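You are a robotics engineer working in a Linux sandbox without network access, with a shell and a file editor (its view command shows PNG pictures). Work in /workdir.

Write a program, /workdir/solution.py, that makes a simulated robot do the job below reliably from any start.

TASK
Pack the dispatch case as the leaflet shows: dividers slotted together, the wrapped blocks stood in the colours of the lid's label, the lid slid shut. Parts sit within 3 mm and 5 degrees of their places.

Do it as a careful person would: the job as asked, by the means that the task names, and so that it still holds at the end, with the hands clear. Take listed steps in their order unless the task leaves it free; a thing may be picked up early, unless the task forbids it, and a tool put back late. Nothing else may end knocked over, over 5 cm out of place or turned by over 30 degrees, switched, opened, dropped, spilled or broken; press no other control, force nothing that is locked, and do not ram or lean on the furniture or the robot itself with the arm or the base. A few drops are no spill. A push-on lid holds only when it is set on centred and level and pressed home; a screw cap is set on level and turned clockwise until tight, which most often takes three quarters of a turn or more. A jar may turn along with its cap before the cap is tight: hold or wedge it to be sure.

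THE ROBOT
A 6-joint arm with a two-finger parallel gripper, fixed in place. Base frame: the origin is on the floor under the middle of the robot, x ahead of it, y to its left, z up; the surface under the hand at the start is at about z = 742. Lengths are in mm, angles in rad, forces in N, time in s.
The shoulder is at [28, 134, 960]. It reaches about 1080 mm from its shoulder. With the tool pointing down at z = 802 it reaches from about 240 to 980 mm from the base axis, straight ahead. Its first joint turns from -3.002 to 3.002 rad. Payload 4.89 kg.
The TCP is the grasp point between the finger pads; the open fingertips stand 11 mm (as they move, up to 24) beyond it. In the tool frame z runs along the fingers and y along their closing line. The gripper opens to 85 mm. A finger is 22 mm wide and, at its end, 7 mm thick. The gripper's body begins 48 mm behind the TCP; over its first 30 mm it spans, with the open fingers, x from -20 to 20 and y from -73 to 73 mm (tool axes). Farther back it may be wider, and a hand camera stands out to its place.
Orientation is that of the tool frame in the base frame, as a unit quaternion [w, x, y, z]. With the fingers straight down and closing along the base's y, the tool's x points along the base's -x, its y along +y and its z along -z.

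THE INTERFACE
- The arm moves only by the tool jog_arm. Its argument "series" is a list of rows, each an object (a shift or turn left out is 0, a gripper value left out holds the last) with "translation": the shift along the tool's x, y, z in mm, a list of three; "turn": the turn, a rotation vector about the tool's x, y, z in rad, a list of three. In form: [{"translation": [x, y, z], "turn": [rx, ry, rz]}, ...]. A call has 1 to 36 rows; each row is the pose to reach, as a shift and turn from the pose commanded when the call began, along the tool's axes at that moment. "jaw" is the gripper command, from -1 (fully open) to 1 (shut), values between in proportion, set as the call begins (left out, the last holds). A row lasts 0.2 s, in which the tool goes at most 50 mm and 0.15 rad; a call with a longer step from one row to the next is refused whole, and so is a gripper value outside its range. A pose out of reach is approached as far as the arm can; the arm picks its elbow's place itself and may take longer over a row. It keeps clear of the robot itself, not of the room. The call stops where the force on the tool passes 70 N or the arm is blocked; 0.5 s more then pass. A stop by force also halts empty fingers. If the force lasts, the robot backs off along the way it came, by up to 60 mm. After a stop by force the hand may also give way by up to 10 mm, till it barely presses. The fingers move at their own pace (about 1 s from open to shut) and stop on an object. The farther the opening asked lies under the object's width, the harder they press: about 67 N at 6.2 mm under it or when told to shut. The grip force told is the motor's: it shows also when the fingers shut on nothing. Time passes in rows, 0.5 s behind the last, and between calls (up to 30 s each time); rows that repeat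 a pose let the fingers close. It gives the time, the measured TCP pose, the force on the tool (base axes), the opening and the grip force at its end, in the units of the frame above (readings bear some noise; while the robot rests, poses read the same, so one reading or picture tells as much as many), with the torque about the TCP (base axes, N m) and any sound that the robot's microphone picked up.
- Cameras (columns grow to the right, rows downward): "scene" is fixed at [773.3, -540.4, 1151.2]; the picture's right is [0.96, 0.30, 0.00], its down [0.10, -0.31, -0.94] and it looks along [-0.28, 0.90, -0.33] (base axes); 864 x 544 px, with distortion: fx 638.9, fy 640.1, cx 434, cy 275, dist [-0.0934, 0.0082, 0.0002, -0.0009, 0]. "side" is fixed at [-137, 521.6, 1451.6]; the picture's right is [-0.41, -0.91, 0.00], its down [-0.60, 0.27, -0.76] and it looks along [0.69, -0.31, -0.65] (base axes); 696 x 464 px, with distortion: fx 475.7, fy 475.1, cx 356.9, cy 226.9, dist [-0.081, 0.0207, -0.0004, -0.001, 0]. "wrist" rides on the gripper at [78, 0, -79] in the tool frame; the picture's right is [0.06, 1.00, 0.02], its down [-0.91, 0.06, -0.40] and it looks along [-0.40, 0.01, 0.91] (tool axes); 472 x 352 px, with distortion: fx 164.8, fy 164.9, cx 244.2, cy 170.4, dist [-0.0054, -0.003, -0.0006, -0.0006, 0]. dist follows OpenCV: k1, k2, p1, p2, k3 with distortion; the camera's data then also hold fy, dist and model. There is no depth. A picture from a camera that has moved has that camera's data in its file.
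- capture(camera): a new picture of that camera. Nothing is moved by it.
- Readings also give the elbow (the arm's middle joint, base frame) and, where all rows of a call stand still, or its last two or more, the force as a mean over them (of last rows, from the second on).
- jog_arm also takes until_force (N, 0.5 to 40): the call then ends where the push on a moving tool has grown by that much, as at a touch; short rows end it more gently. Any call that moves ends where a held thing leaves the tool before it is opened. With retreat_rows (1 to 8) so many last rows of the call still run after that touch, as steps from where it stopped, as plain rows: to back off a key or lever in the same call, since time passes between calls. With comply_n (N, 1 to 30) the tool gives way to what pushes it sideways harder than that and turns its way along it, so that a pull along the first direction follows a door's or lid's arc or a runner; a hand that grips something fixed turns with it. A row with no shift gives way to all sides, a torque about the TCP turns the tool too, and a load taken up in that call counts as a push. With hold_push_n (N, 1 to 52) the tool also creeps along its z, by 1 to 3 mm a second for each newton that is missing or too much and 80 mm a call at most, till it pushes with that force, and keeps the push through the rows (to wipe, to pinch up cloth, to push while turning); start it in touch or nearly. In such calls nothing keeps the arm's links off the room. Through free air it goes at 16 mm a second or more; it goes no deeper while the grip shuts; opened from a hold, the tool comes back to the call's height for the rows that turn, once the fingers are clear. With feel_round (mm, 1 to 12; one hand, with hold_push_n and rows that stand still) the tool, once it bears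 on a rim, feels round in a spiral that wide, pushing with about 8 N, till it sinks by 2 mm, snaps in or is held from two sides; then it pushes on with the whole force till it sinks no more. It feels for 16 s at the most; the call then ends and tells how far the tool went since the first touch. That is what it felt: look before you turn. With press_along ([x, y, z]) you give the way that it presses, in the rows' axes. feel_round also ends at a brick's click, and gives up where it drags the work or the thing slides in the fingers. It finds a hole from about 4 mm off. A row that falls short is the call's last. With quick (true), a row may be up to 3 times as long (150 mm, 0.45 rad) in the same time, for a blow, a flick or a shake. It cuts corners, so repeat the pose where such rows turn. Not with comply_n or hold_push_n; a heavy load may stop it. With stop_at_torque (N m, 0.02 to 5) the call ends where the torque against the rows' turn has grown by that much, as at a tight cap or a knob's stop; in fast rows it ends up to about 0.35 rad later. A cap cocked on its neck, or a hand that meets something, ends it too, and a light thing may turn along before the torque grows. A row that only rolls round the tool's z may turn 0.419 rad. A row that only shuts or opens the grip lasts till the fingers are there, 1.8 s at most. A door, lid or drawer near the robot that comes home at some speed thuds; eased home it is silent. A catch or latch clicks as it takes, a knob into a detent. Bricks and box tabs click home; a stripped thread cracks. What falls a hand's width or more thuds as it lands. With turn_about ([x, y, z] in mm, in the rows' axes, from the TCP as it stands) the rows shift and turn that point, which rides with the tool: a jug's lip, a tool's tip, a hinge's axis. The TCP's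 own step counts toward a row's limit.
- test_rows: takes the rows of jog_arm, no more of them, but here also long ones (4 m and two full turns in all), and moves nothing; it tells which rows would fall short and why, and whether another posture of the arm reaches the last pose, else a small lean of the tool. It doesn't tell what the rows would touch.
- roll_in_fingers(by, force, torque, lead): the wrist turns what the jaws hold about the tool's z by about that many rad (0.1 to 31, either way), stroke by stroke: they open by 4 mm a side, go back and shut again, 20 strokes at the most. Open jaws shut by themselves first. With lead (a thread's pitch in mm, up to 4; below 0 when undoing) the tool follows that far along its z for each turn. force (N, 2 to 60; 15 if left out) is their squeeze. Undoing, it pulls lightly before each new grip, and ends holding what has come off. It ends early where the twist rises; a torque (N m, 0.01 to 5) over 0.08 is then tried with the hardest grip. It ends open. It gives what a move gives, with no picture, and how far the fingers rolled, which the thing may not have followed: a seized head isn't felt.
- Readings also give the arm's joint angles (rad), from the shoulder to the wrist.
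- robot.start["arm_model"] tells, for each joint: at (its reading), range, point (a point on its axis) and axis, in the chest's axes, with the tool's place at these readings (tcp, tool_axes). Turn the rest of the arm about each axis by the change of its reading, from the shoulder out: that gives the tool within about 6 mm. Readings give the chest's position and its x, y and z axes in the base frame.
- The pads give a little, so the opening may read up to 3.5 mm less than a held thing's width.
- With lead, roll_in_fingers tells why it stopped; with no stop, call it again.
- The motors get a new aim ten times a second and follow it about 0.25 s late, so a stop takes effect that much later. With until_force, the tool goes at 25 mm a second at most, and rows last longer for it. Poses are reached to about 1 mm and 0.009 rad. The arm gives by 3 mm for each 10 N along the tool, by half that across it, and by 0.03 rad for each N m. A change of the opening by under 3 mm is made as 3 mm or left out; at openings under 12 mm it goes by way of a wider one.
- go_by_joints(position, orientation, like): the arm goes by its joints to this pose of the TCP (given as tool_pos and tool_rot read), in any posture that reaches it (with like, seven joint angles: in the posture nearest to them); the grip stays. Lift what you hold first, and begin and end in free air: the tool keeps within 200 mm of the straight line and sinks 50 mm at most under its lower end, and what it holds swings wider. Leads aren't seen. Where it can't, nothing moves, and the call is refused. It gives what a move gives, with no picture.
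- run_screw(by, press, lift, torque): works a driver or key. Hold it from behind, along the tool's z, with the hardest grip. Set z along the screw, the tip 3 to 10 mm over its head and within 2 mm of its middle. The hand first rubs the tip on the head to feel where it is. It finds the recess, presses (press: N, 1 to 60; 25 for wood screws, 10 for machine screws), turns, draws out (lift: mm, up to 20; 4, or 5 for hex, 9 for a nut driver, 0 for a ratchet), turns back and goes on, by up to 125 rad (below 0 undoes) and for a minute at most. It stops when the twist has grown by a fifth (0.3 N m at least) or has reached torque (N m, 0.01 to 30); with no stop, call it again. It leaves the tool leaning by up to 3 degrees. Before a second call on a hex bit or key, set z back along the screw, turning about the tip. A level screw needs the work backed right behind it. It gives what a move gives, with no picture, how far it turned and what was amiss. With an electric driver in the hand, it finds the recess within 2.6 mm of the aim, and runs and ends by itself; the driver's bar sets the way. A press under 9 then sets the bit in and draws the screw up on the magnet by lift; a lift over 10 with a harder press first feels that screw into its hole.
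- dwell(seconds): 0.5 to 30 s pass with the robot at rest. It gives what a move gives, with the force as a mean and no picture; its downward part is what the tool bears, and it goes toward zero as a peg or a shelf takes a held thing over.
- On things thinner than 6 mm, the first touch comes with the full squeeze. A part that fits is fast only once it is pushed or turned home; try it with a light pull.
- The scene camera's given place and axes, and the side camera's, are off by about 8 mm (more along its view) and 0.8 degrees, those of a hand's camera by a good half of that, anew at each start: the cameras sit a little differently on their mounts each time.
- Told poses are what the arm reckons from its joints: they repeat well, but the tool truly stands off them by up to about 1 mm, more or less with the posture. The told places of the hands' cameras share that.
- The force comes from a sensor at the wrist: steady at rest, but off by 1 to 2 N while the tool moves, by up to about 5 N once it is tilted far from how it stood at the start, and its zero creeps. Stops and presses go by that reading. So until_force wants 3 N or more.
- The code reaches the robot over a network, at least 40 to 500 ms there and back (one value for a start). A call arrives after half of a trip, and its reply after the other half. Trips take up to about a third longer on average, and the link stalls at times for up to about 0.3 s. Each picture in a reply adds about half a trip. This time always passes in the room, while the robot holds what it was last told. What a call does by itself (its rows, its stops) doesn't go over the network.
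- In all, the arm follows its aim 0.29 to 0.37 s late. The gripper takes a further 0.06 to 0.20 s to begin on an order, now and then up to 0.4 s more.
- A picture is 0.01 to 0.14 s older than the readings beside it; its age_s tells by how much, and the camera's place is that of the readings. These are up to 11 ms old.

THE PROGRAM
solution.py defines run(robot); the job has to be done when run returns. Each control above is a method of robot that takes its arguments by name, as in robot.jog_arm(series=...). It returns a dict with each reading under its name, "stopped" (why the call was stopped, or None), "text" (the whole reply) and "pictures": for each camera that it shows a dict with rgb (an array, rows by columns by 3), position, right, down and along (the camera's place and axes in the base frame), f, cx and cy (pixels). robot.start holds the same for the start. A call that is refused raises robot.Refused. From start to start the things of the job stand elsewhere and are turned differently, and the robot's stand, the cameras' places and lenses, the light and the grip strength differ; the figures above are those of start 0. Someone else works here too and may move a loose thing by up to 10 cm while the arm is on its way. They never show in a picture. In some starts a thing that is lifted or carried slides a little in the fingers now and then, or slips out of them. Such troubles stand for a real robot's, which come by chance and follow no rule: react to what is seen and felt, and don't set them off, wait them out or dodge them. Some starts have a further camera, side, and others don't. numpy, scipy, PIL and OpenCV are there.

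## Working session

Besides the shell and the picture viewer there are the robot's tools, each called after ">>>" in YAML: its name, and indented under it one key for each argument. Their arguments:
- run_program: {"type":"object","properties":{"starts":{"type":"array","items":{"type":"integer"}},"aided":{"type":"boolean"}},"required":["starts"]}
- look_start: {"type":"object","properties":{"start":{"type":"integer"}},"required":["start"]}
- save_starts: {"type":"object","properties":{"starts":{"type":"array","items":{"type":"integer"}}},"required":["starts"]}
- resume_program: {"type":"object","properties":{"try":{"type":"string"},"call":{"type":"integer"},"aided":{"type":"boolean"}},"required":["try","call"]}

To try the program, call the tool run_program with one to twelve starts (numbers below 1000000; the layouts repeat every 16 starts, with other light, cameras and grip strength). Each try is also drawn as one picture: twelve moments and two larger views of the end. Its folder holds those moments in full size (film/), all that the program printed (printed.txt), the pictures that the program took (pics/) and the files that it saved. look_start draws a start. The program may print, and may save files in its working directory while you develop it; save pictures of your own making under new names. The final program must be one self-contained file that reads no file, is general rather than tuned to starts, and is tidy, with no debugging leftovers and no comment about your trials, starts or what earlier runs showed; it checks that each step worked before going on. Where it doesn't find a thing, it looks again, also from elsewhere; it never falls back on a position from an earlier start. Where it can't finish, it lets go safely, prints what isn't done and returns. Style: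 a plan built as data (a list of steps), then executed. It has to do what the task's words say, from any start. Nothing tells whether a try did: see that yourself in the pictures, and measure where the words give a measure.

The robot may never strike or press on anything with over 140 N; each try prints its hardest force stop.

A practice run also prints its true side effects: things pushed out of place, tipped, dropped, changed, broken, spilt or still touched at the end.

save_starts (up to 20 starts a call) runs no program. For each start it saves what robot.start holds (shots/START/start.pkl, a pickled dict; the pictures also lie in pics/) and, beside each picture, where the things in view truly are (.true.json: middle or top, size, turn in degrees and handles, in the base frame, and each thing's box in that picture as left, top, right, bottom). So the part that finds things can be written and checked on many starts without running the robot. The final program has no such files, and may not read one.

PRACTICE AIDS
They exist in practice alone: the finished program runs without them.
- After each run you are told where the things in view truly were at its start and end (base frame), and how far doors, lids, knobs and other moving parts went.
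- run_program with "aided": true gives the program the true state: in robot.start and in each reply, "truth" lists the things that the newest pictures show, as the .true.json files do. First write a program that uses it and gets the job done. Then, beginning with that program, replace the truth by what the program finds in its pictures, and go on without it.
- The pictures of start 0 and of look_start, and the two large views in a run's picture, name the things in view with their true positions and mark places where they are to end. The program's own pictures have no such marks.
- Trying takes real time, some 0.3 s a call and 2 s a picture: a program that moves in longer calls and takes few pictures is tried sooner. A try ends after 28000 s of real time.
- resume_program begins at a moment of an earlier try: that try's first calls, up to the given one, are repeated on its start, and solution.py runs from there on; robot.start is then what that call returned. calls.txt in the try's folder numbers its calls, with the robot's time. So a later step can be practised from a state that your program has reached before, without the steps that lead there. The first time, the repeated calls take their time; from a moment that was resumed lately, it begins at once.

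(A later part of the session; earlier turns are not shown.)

View /workdir/dev/a.png

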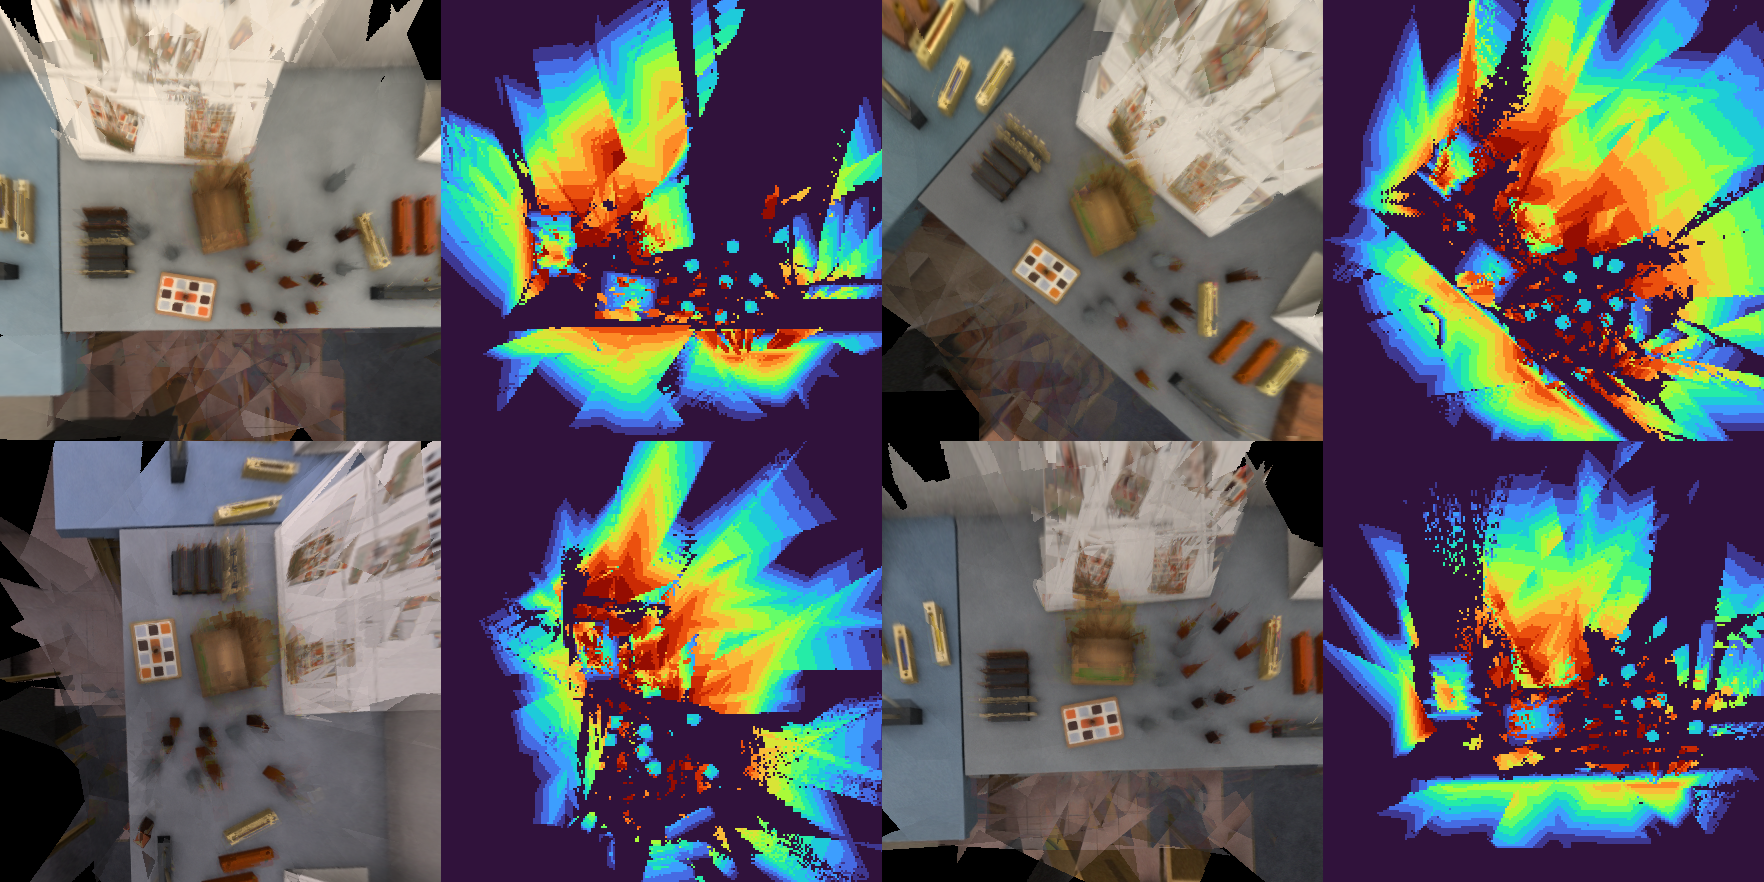

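```bash
cd /workdir && ls -la . src dev && cat src/p1_arm.py
```

```text
.:
total 40
drwxr-xr-x  8 agent agent 4096 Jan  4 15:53 .
drwxr-xr-x 22 root  root  4096 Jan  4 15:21 ..
drwxr-xr-x  2 agent agent 4096 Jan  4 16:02 dev
drwxr-xr-x  2 agent agent 4096 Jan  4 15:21 pics
drwxr-xr-x 17 agent agent 4096 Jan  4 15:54 runs
drwxr-xr-x 26 agent agent 4096 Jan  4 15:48 shots
-rw-r--r--  1 agent agent 7550 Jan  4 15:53 solution.py
drwxr-xr-x  2 agent agent 4096 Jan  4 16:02 src
drwxr-xr-x  3 agent agent 4096 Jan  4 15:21 start0

dev:
total 30380
drwxr-xr-x 2 agent agent    4096 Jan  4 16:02 .
drwxr-xr-x 8 agent agent    4096 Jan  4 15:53 ..
-rw-r--r-- 1 agent agent 1466208 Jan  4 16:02 a.png
-rw-r--r-- 1 agent agent 2478077 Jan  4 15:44 b.png
-rw-r--r-- 1 agent agent    1651 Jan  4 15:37 base.py
-rw-r--r-- 1 agent agent 2926101 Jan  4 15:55 c.png
-rw-r--r-- 1 agent agent    4199 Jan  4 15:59 cal.pkl
-rw-r--r-- 1 agent agent     610 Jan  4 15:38 cam.py
-rw-r--r-- 1 agent agent 1471614 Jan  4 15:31 leaf.png
-rw-r--r-- 1 agent agent     906 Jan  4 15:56 lib.py
-rw-r--r-- 1 agent agent 2692743 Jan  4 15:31 m_scene0.png
-rw-r--r-- 1 agent agent 2693885 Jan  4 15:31 m_scene1.png
-rw-r--r-- 1 agent agent 2755702 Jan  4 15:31 m_scene2.png
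-rw-r--r-- 1 agent agent 2571992 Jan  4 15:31 m_scene3.png
-rw-r--r-- 1 agent agent 2002289 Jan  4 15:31 m_side0.png
-rw-r--r-- 1 agent agent 1940218 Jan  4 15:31 m_side1.png
-rw-r--r-- 1 agent agent 1997211 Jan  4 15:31 m_side2.png
-rw-r--r-- 1 agent agent 1958047 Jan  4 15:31 m_side3.png
-rw-r--r-- 1 agent agent 1020396 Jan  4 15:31 m_wrist0.png
-rw-r--r-- 1 agent agent 1001974 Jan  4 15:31 m_wrist1.png
-rw-r--r-- 1 agent agent 1000001 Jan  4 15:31 m_wrist2.png
-rw-r--r-- 1 agent agent 1047677 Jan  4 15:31 m_wrist3.png
-rw-r--r-- 1 agent agent    4650 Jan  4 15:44 meas.py
-rw-r--r-- 1 agent agent     752 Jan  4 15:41 mont.py
-rw-r--r-- 1 agent agent    1503 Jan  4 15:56 t1.py
-rw-r--r-- 1 agent agent    1641 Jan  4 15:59 t2.py
-rw-r--r-- 1 agent agent     907 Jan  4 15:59 t3.py
-rw-r--r-- 1 agent agent    2648 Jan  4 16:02 t4.py

src:
total 36
drwxr-xr-x 2 agent agent  4096 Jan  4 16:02 .
drwxr-xr-x 8 agent agent  4096 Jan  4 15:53 ..
-rw-r--r-- 1 agent agent  5649 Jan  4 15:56 p1_arm.py
-rw-r--r-- 1 agent agent  5433 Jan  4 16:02 p2_shapes.py
-rw-r--r-- 1 agent agent 11876 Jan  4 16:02 p3_vision.py
"""Pack the dispatch case: slot the dividers in, stand the blocks as the lid's label shows, slide the lid shut.

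Lengths are in mm, angles in rad, forces in N. A pose is a 4 x 4 matrix in the base frame.
"""
from dataclasses import dataclass, field, replace
from itertools import product

import cv2
import numpy as np
from scipy.ndimage import map_coordinates
from scipy.spatial.transform import Rotation

PI = np.pi
UP = np.array([0.0, 0.0, 1.0])


class Trouble(Exception):
    """A step did not go as it should; it may be tried again."""


# ---------------------------------------------------------------- poses

def wrap(angle, period=2 * PI):
    return (angle + period / 2) % period - period / 2


def unit(angle):
    return np.array([np.cos(angle), np.sin(angle)])


def shift(x=0.0, y=0.0, z=0.0):
    pose = np.eye(4)
    pose[:3, 3] = x, y, z
    return pose


def turn(x=0.0, y=0.0, z=0.0):
    pose = np.eye(4)
    pose[:3, :3] = cv2.Rodrigues(np.array([x, y, z], float))[0]
    return pose


def inv(pose):
    out = np.eye(4)
    out[:3, :3] = pose[:3, :3].T
    out[:3, 3] = -pose[:3, :3].T @ pose[:3, 3]
    return out


def apply(pose, points):
    return np.asarray(points) @ pose[:3, :3].T + pose[:3, 3]


def rotvec(pose):
    return Rotation.from_matrix(pose[:3, :3]).as_rotvec()


def yaw_of(pose):
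    """The heading of a pose's x axis, taken from its y axis so that a lean about y doesn't matter."""
    return np.arctan2(-pose[0, 1], pose[1, 1])


def pointing_down(x, y, z, yaw, lean=0.0):
    """A tool pose with the hand camera towards `yaw`; `lean` swings the fingers away from the camera's side."""
    return shift(x, y, z) @ turn(z=yaw) @ turn(x=PI) @ turn(y=-lean)


# ---------------------------------------------------------------- the arm

UPPER_ARM, FOREARM, WRIST_ASIDE, WRIST_LINK, HAND_LENGTH = 425.0, 392.0, 134.0, 100.0, 242.0
ROLL_LIMIT = 2.9
FULL_OPENING = 85.0


def fingertip(opening):
    """How far the fingertips stand beyond the TCP: they swing on links of 57.5 mm."""
    return np.sqrt(57.5 ** 2 - (opening / 2 - 5.7) ** 2) - 33.0


class Arm:
    """Moves the tool to poses in the base frame and keeps the latest readings."""

    def __init__(self, robot):
        self.robot = robot
        start = robot.start
        self.shoulder = np.add(start["chest position"], start["arm_model"]["point"][0])
        self.read(start)
        self.aim = self.pose.copy()

    def read(self, reply):
        w, x, y, z = reply["tool_rot"]
        self.pose = shift(*reply["tool_pos"])
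        self.pose[:3, :3] = Rotation.from_quat([x, y, z, w]).as_matrix()
        self.opening = reply["opening"]
        self.force = np.array(reply.get("mean force", reply["ft_force"]), float)
        self.torque = np.array(reply["torque"], float)

    def bearing(self, point):
        return np.arctan2(point[1] - self.shoulder[1], point[0] - self.shoulder[0])

    def posture(self, pose):
        """For a tool pose: the first joint's angle, the last joint's, and the reach that the arm has to spare."""
        x, z = pose[:3, 0], pose[:3, 2]
        wrist = pose[:3, 3] - HAND_LENGTH * z - self.shoulder
        pan = np.arctan2(wrist[1], wrist[0]) - np.arcsin(min(1.0, WRIST_ASIDE / np.hypot(*wrist[:2])))
        link = np.cross(z, [-np.sin(pan), np.cos(pan), 0.0])
        link /= np.linalg.norm(link)
        end = wrist - WRIST_LINK * link
        roll = np.arctan2(x @ np.cross(link, z), -x @ link)
        return pan, roll, UPPER_ARM + FOREARM - np.hypot(end[:2] @ unit(pan), end[2])

    def reaches(self, *poses):
        return all(abs(roll) < ROLL_LIMIT and spare > 5 for _, roll, spare in map(self.posture, poses))

    def path(self, goal, step):
        """Poses from the present aim to the goal, turning the way round that the last joint allows."""
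        (pan0, roll0, _), (pan1, roll1, _) = self.posture(self.aim), self.posture(goal)
        about = wrap(pan1 - pan0) - (roll1 - roll0)
        spin = about + wrap(yaw_of(goal) - yaw_of(self.aim) - about)
        rest = rotvec(inv(self.aim) @ turn(z=-spin) @ goal)
        way = goal[:3, 3] - self.aim[:3, 3]
        count = int(max(np.linalg.norm(way) / step, (abs(spin) + np.linalg.norm(rest)) / 0.145) - 1e-6) + 1
        poses = []
        for part in np.arange(1, count + 1) / count:
            pose = turn(z=spin * part) @ self.aim @ turn(*rest * part)
            pose[:3, 3] = self.aim[:3, 3] + way * part
            poses.append(pose)
        return poses

    def follow(self, poses, **options):
        """Goes through the poses, one row each. False if the arm stopped or fell short."""
        for first in range(0, len(poses), 36):
            part = poses[first:first + 36]
            steps = [inv(self.aim) @ pose for pose in part]
            rows = [{"translation": s[:3, 3].tolist(), "turn": rotvec(s).tolist()} for s in steps]
            reply = self.robot.jog_arm(series=rows, **options)
            self.read(reply)
            if reply["stopped"] or "out of reach" in reply["text"]:
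                self.aim = self.pose.copy()
                return False
            self.aim = part[-1]
        return True

    def move(self, goal, step=45.0, rest=0, **options):
        """Goes straight to the goal by `step` mm a row and stands there for `rest` rows."""
        return self.follow(self.path(goal, step) + [goal] * rest, **options)

    def move_by(self, way, **options):
        return self.move(shift(*way) @ self.aim, **options)

    def jaws(self, opening):
        self.follow([self.aim], jaw=jaw_command(opening))


def jaw_command(opening):
    return float(np.clip(1 - 2 * opening / FULL_OPENING, -1, 1))
```

```bash
cd /workdir && cat src/p2_shapes.py src/p3_vision.py
```

```text
# ---------------------------------------------------------------- the parts
# Nominal sizes; all parts share one scale, which is measured. A part's origin is under its middle.
# The case's x axis points to the end where the lid enters; its green stripe is on the -y side.

PITCH, BOARD = 35.0, 6.0
CASE_X, CASE_Y, WALL = 77.5, 60.0, 10.5
FLOOR, SILL, LIP, RIM = 8.0, 68.8, 76.3, 81.3
GROOVE_HALF, GROOVE_DEPTH = 3.6, 4.8
DIVIDER_HALF = {"long": 70.7, "short": 53.2}
DIVIDER_TOP = 33.0
BLOCK_SIDE, BLOCK_TOP = 25.0, 58.0
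LID_X, LID_Y = 71.8, 52.9
LABEL_PITCH, LABEL_CELL = np.array([33.0, 29.15]), np.array([11.87, 10.98])
KNOB_WIDTH, KNOB_TOP = 20.0, 28.0
COLUMNS, ROWS = (-1.5, -0.5, 0.5, 1.5), (1, 0, -1)


class Shape:
    """Points along a part's edges, each with its edge's direction, and the boxes that can hide them."""

    def __init__(self, edges, boxes, top):
        points, directions = [], []
        for a, b in np.array(edges, float):
            length = np.linalg.norm(b - a)
            count = max(1, int((length - 1.5) / 2.5))
            along = (np.arange(count) - (count - 1) / 2) * 2.5
            points.append((a + b) / 2 + np.outer(along, (b - a) / length))
            directions.append(np.tile((b - a) / length, (count, 1)))
        self.points, self.directions = np.vstack(points), np.vstack(directions)
        self.boxes = np.sort(np.array(boxes, float), axis=1)
        self.top = top


def rectangle(x0, x1, y0, y1, z):
    corners = [(x0, y0, z), (x1, y0, z), (x1, y1, z), (x0, y1, z)]
    return [(corners[k - 1], corners[k]) for k in range(4)]


def uprights(x, y, z0, z1):
    return [((a, b, z0), (a, b, z1)) for a in (-x, x) for b in (-y, y)]


def box_shape(x, y, top):
    edges = rectangle(-x, x, -y, y, top) + rectangle(-x, x, -y, y, 0) + uprights(x, y, 0, top)
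    return Shape(edges, [((-x, -y, 0), (x, y, top))], top)


def grooved_line(half, across, grooves):
    """The inner edge of a wall seen from above, as points (along the wall, across it)."""
    deep = across + np.sign(across) * GROOVE_DEPTH
    line = [(-half, across)]
    for a, b in ((g * PITCH - GROOVE_HALF, g * PITCH + GROOVE_HALF) for g in grooves):
        line += [(a, across), (a, deep), (b, deep), (b, across)]
    return line + [(half, across)]


def case_shape():
    x, y = CASE_X - WALL, CASE_Y - WALL
    lines = [[(b, a, z) for a, b in grooved_line(y, side * x, (-0.5, 0.5))] for side, z in ((-1, RIM), (1, SILL))]
    lines += [[(CASE_X, -y, SILL), (CASE_X, y, SILL)], [(-CASE_X, -CASE_Y, RIM), (-CASE_X, CASE_Y, RIM)]]
    boxes = [((-CASE_X, -CASE_Y, 0), (-x, CASE_Y, RIM)), ((x, -CASE_Y, 0), (CASE_X, CASE_Y, SILL)),
             ((-CASE_X, -CASE_Y, 0), (CASE_X, CASE_Y, FLOOR))]
    for side in (-1, 1):
        line = grooved_line(x, side * y, (-1, 0, 1))[:-1]
        line += [(CASE_X, side * y), (CASE_X, side * CASE_Y), (-CASE_X, side * CASE_Y)]
        lines.append([(a, b, RIM) for a, b in line])
        boxes.append(((-CASE_X, side * y, 0), (CASE_X, side * CASE_Y, RIM)))
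    edges = [pair for line in lines for pair in zip(line, line[1:])]
    return Shape(edges + uprights(CASE_X, CASE_Y, 0, RIM), boxes, RIM)


def long_divider_shape():
    x, y = DIVIDER_HALF["long"], BOARD / 2
    ends = [-x] + [g * PITCH + side * 5.2 for g in (-1, 0, 1) for side in (-1, 1)] + [x]
    edges = [e for a, b in zip(ends[::2], ends[1::2]) for e in rectangle(a, b, -y, y, DIVIDER_TOP)]
    return Shape(edges + uprights(x, y, 2, DIVIDER_TOP), [((-x, -y, 0), (x, y, DIVIDER_TOP))], DIVIDER_TOP)


def short_divider_shape():
    x, y = DIVIDER_HALF["short"], BOARD / 2
    edges = rectangle(1 - x, x - 1, -y, y, DIVIDER_TOP) + uprights(x, y, 0, DIVIDER_TOP - 2)
    return Shape(edges, [((-x, -y, 0), (x, y, DIVIDER_TOP))], DIVIDER_TOP)


def lid_shape():
    (px, py), (cx, cy), r = LABEL_PITCH, LABEL_CELL, KNOB_WIDTH / 2 + 2
    edges = rectangle(-LID_X, LID_X, -LID_Y, LID_Y, BOARD) + rectangle(-2 * px, 2 * px, -1.5 * py, 1.5 * py, BOARD)
    for i, j in product(COLUMNS, ROWS):
        edges += rectangle(i * px - cx, i * px + cx, j * py - cy, j * py + cy, BOARD)
    return Shape(edges, [((-LID_X, -LID_Y, 0), (LID_X, LID_Y, BOARD)), ((-r, -r, 0), (r, r, KNOB_TOP))], BOARD)


SHAPES = {
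    "case": case_shape(), "lid": lid_shape(), "long": long_divider_shape(), "short": short_divider_shape(),
    "block": box_shape(BLOCK_SIDE / 2, BLOCK_SIDE / 2, BLOCK_TOP),
}


@dataclass(eq=False)
class Thing:
    kind: str
    pose: np.ndarray
    scale: float = 1.0
    score: float = 0.0
    colour: str = ""

    @property
    def shape(self):
        return SHAPES[self.kind]

    @property
    def xy(self):
        return self.pose[:2, 3]

    def at(self, x=0.0, y=0.0, z=0.0):
        """The pose of a point of the thing, given in nominal sizes."""
        return self.pose @ shift(x * self.scale, y * self.scale, z * self.scale)

    def points(self, nominal):
        return apply(self.pose, np.asarray(nominal, float) * self.scale)

    def hides(self, eye, points, margin=-0.3):
        """Which of the points the thing covers, seen from `eye`."""
        eye, points = (apply(inv(self.pose), p) / self.scale for p in (eye, points))
        boxes = self.shape.boxes + np.array([[-margin], [margin]])
        hits = (boxes[:, :, None] - eye) / (points - eye + 1e-9)
        enter, leave = hits.min(1).max(2), hits.max(1).min(2)
        return ((enter < leave) & (enter < 1) & (leave > 0)).any(0)


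# ---------------------------------------------------------------- pictures

def hand_hulls(opening):
    """The hand as convex solids in the tool frame, each given by its corners."""
    half, tip = opening / 2, fingertip(opening)
    sections = [[(11, half, tip), (11, half + 7, tip), (8, half + 14, tip - 8), (11, half, tip - 46),
                 (8, half + 15, tip - 46)],
                [(14, half, tip - 40), (14, half + 35, tip - 46), (14, 72, -62), (14, 75, -85), (20, 4, -85),
                 (20, half, tip - 60)],
                [(20, 0, -48), (20, 20, -48), (38, 0, -85), (38, 45, -85)]]
    return [np.array([(a * x, b * y, z) for x, y, z in section for a in (-1, 1)])
            for section in sections for b in (-1, 1)]


class View:
    """A picture of the hand camera. `mount` corrects the camera's told pose and is shared by all views."""

    def __init__(self, picture, tool, opening, mount):
        self.told = shift(*picture["position"])
        axes = np.array([picture["right"], picture["down"], picture["along"]]).T
        self.told[:3, :3] = Rotation.from_matrix(axes).as_matrix()
        self.tool, self.mount = tool, mount
        self.focal = np.array([picture["f"], picture.get("fy", picture["f"])])
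        self.centre = np.array([picture["cx"], picture["cy"]])
        self.dist = np.array(picture.get("dist", np.zeros(5)), float)
        self.rgb = np.asarray(picture["rgb"], np.float32)
        self.covers = []
        hand = np.zeros(self.rgb.shape[:2], np.uint8)
        for hull in hand_hulls(opening):
            local = apply(inv(self.pose) @ tool, hull)
            corners = local[:, :2] / np.maximum(local[:, 2:], 3.0) * self.focal + self.centre
            cv2.fillConvexPoly(hand, cv2.convexHull(corners.round().astype(np.int32)), 1)
        self.free = cv2.dilate(hand, np.ones((7, 7), np.uint8)) == 0
        self.free[:3] = self.free[-3:] = self.free[:, :3] = self.free[:, -3:] = False

    @property
    def pose(self):
        return self.told @ self.mount

    def pixels(self, local):
        """Where points given in the camera's frame fall in the picture."""
        depth = np.maximum(local[..., 2], np.hypot(local[..., 0], local[..., 1]) / 2.6 + 1e-6)
        x, y = local[..., 0] / depth, local[..., 1] / depth
        k1, k2, p1, p2, k3 = self.dist
        r2 = x * x + y * y
        radial = 1 + r2 * (k1 + r2 * (k2 + r2 * k3))
        u = x * radial + 2 * p1 * x * y + p2 * (r2 + 2 * x * x)
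        v = y * radial + 2 * p2 * x * y + p1 * (r2 + 2 * y * y)
        return np.stack([u, v], -1) * self.focal + self.centre

    def shows(self, local):
        """Pixels of points in the camera's frame, and which of them are in the picture and clear of the hand."""
        uv = self.pixels(local)
        rows, columns = self.free.shape
        seen = self.free[np.clip(uv[..., 1] + 0.5, 0, rows - 1).astype(int),
                         np.clip(uv[..., 0] + 0.5, 0, columns - 1).astype(int)]
        return uv, seen & (np.hypot(local[..., 0], local[..., 1]) < 1.7 * local[..., 2])

    def colours(self, points):
        """The colours at points in the base frame (an array of rows by columns), and which points are seen."""
        uv, seen = self.shows(apply(inv(self.pose), points))
        return cv2.remap(self.rgb, uv.astype(np.float32), None, cv2.INTER_LINEAR, None, cv2.BORDER_REPLICATE), seen

    def smooth(self, uv):
        return np.stack([map_coordinates(self.rgb[..., c], [uv[..., 1], uv[..., 0]], order=3, prefilter=False,
                                         mode="nearest") for c in range(3)], -1)

    def edges_near(self, uv, normals, reach):
        """For each pixel the offset along its normal to the likeliest edge within reach, and that edge's contrast."""
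        steps = np.arange(-reach - 1, reach + 1.01, 0.5)
        at, aside = uv[:, None] + normals[:, None] * steps[:, None], normals[:, None, ::-1] * (0.5, -0.5)
        left, right = self.smooth(at + aside), self.smooth(at - aside)
        profile = (left + right) / 2
        slope = np.linalg.norm(profile[:, 2:] - profile[:, :-2], axis=2)
        before, here, after = slope[:, :-2], slope[:, 1:-1], slope[:, 2:]
        offsets = steps[2:-2] + 0.25 * (after - before) / np.maximum(2 * here - before - after, 1e-6)
        askew = np.linalg.norm(left - right, axis=2)[:, 2:-2]
        contrast = np.sqrt(np.maximum(0, here ** 2 - 4 * askew ** 2)) / (1.5 + 0.025 * profile[:, 2:-2].mean(2))
        contrast *= (here >= before) & (here > after)
        best = (contrast / (contrast + 3) * np.exp(-0.5 * (steps[2:-2] / reach) ** 2)).argmax(1)
        rows = np.arange(len(uv))
        return np.clip(offsets[rows, best], -reach, reach), contrast[rows, best]


# ---------------------------------------------------------------- fitting shapes to pictures

class Match:
    """The edges found in one view near those that a thing would show."""

    def __init__(self, view, thing, camera, reach):
        points = thing.points(thing.shape.points)
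        local = apply(inv(camera), points)
        uv, seen = view.shows(local)
        along = view.pixels(local + thing.shape.directions @ (inv(camera) @ thing.pose)[:3, :3].T) - uv
        length = np.linalg.norm(along, axis=1)
        seen &= ~thing.hides(camera[:3, 3], points) & (length > 0.1)
        for cover in view.covers:
            if cover.kind != thing.kind:
                seen &= ~cover.hides(camera[:3, 3], points, 2.0)
        self.view, self.nominal = view, thing.shape.points[seen]
        self.normals = along[seen, ::-1] * (1, -1) / length[seen, None]
        self.offsets, contrast = view.edges_near(uv[seen], self.normals, reach)
        self.found = uv[seen] + self.normals * self.offsets[:, None]
        self.share = np.minimum(1.0, length[seen] / 0.6)
        self.weights = self.share * contrast ** 2 / (contrast ** 2 + 1)

    def misses(self, thing, camera):
        uv = self.view.pixels(apply(inv(camera) @ thing.pose, self.nominal * thing.scale))
        return ((uv - self.found) * self.normals).sum(1)


def fit(views, arrange, spread, reaches):
    """Finds the parameters with which things best lie on the edges in the views.

    `arrange(x)` gives a (thing, camera pose) for each view; `spread` is how far each parameter may be from 0.
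    Returns the parameters and the share of the things' edges that the views bear out.
    """
    spread = np.array(spread, float)
    x = np.zeros(len(spread))
    for reach in reaches:
        matches = [Match(view, *placed, reach) for view, placed in zip(views, arrange(x))]
        weights = np.concatenate([m.weights for m in matches])

        def misses(at):
            return np.concatenate([m.misses(*placed) for m, placed in zip(matches, arrange(at))])

        start = misses(x)
        slopes = np.array([(misses(x + d) - start) / 1e-3 for d in np.diag(spread) * 1e-3]).T
        change = np.zeros(len(x))
        for width in reach * np.array([1.0, 0.5, 0.3, 0.25, 0.25]):
            trust = 4 * weights / (1 + ((start + slopes @ change) / width) ** 2)
            normal = slopes.T @ (slopes * trust[:, None]) + np.eye(len(x))
            change = -np.linalg.solve(normal, slopes.T @ (trust * start) + x / spread)
        x = x + change * spread
    borne = weights * np.exp(-0.5 * (misses(x) / 0.7) ** 2)
    return x, borne.sum() / (sum(m.share.sum() for m in matches) + 5)


def settle(thing, views, spread=(6, 6, 0, 0, 0, 0.15, 0), reaches=(4, 2.5, 1.5), pivot=np.eye(4)):
    """The thing, fitted to the views. `spread` frees its x, y, z, its turns about them at `pivot`, and its scale."""
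    spread = np.array(spread, float)
    free = spread > 0

    def placed(x):
        d = np.zeros(7)
        d[free] = x
        pose = thing.pose @ pivot @ shift(*d[:3]) @ turn(*d[3:6]) @ inv(pivot)
        return replace(thing, pose=pose, scale=thing.scale + d[6])

    cameras = [view.pose for view in views]
    x, score = fit(views, lambda x: product([placed(x)], cameras), spread[free], reaches)
    return replace(placed(x), score=score)


def calibrate(mount, sightings, reaches):
    """Fits the camera's mount, the bench's height, the scale and the things' places to (thing, view) pairs."""
    things = list({id(thing): thing for thing, _ in sightings}.values())

    def mounted(x):
        return mount @ shift(*x[:3]) @ turn(*x[3:6])

    def placed(x):
        return [replace(thing, pose=thing.pose @ shift(a, b, x[6]) @ turn(z=c), scale=thing.scale + x[7])
                for thing, (a, b, c) in zip(things, x[8:].reshape(-1, 3))]

    def arrange(x):
        moved, correction = placed(x), mounted(x)
        return [(moved[things.index(thing)], view.told @ correction) for thing, view in sightings]

    spread = [4, 4, 4, 0.01, 0.01, 0.01, 10, 0.03] + [10, 10, 0.05] * len(things)
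    x, score = fit([view for _, view in sightings], arrange, spread, reaches)
    for thing, moved in zip(things, placed(x)):
        thing.pose, thing.scale = moved.pose, moved.scale
    mount[:] = mounted(x)
    return score


def plane_grid(middle, radius, z, cell):
    ticks = np.arange(-int(radius / cell), int(radius / cell) + 1) * cell
    x, y = np.meshgrid(middle[0] + ticks, middle[1] + ticks)
    return np.dstack([x, y, np.full_like(x, z)])


def edge_field(views, grid):
    """The edges that the views agree on in a level plane, as complex numbers of twice the edge normal's angle."""
    total, count = np.zeros(grid.shape[:2], np.complex64), np.zeros(grid.shape[:2], np.float32)
    for view in views:
        colours, seen = view.colours(grid)
        seen = cv2.erode(seen.astype(np.uint8), np.ones((3, 3), np.uint8))
        way = grid - view.pose[:3, 3]
        weight = seen * np.minimum(1.0, 300 ** 2 * np.abs(way[..., 2]) / np.linalg.norm(way, axis=2) ** 3)
        tones = cv2.GaussianBlur(np.log(colours + 30), (0, 0), 0.6)
        dx, dy = cv2.Scharr(tones, -1, 1, 0) / 32, cv2.Scharr(tones, -1, 0, 1) / 32
        energy = cv2.dilate((dx * dx + dy * dy).sum(2), np.ones((3, 3), np.uint8))
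        total += weight * ((dx + 1j * dy) ** 2).sum(2) / (energy + 0.035 ** 2)
        count += weight
    return total / np.maximum(count + 0.1, 0.3)


def candidates(kind, views, middle, radius, z, scale, count, cell=2.0, period=PI, apart=15.0):
    """The places within `radius` of `middle` where the top face of a thing standing at height z fits best."""
    shape = SHAPES[kind]
    on_top = np.isclose(shape.points[:, 2], shape.top)
    points = shape.points[on_top] @ (1, 1j, 0) * scale / cell
    normals = -(shape.directions[on_top] @ (1, 1j, 0)) ** 2
    size = int(np.abs(points).max()) + 2
    grid = plane_grid(middle, radius + size * cell, z + shape.top * scale, cell)
    edges = edge_field(views, grid)
    planes = [np.ascontiguousarray(part, np.float32) for part in (edges.real, edges.imag)]
    best, best_yaw = np.full(edges.shape, -1.0, np.float32), np.zeros(edges.shape)
    for yaw in np.linspace(0, period, int(period * size / 1.6), endpoint=False):
        at = points * np.exp(1j * yaw) + size * (1 + 1j)
        kernel = np.zeros((2 * size + 1,) * 2, complex)
        np.add.at(kernel, (at.imag.round().astype(int), at.real.round().astype(int)), normals * np.exp(2j * yaw))
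        score = sum(cv2.filter2D(plane, -1, np.float32(part / len(points)), borderType=cv2.BORDER_CONSTANT)
                    for plane, part in zip(planes, (kernel.real, kernel.imag)))
        best_yaw[score > best] = yaw
        best = np.maximum(best, score)
    best[np.linalg.norm(grid[..., :2] - middle, axis=2) > radius] = -1
    found = []
    while len(found) < count and best.max() > 0.05:
        at = np.unravel_index(best.argmax(), best.shape)
        found.append(Thing(kind, shift(*grid[at][:2], z) @ turn(z=best_yaw[at]), scale, float(best[at])))
        cv2.circle(best, (int(at[1]), int(at[0])), int(apart / cell), -1, -1)
    return found
```

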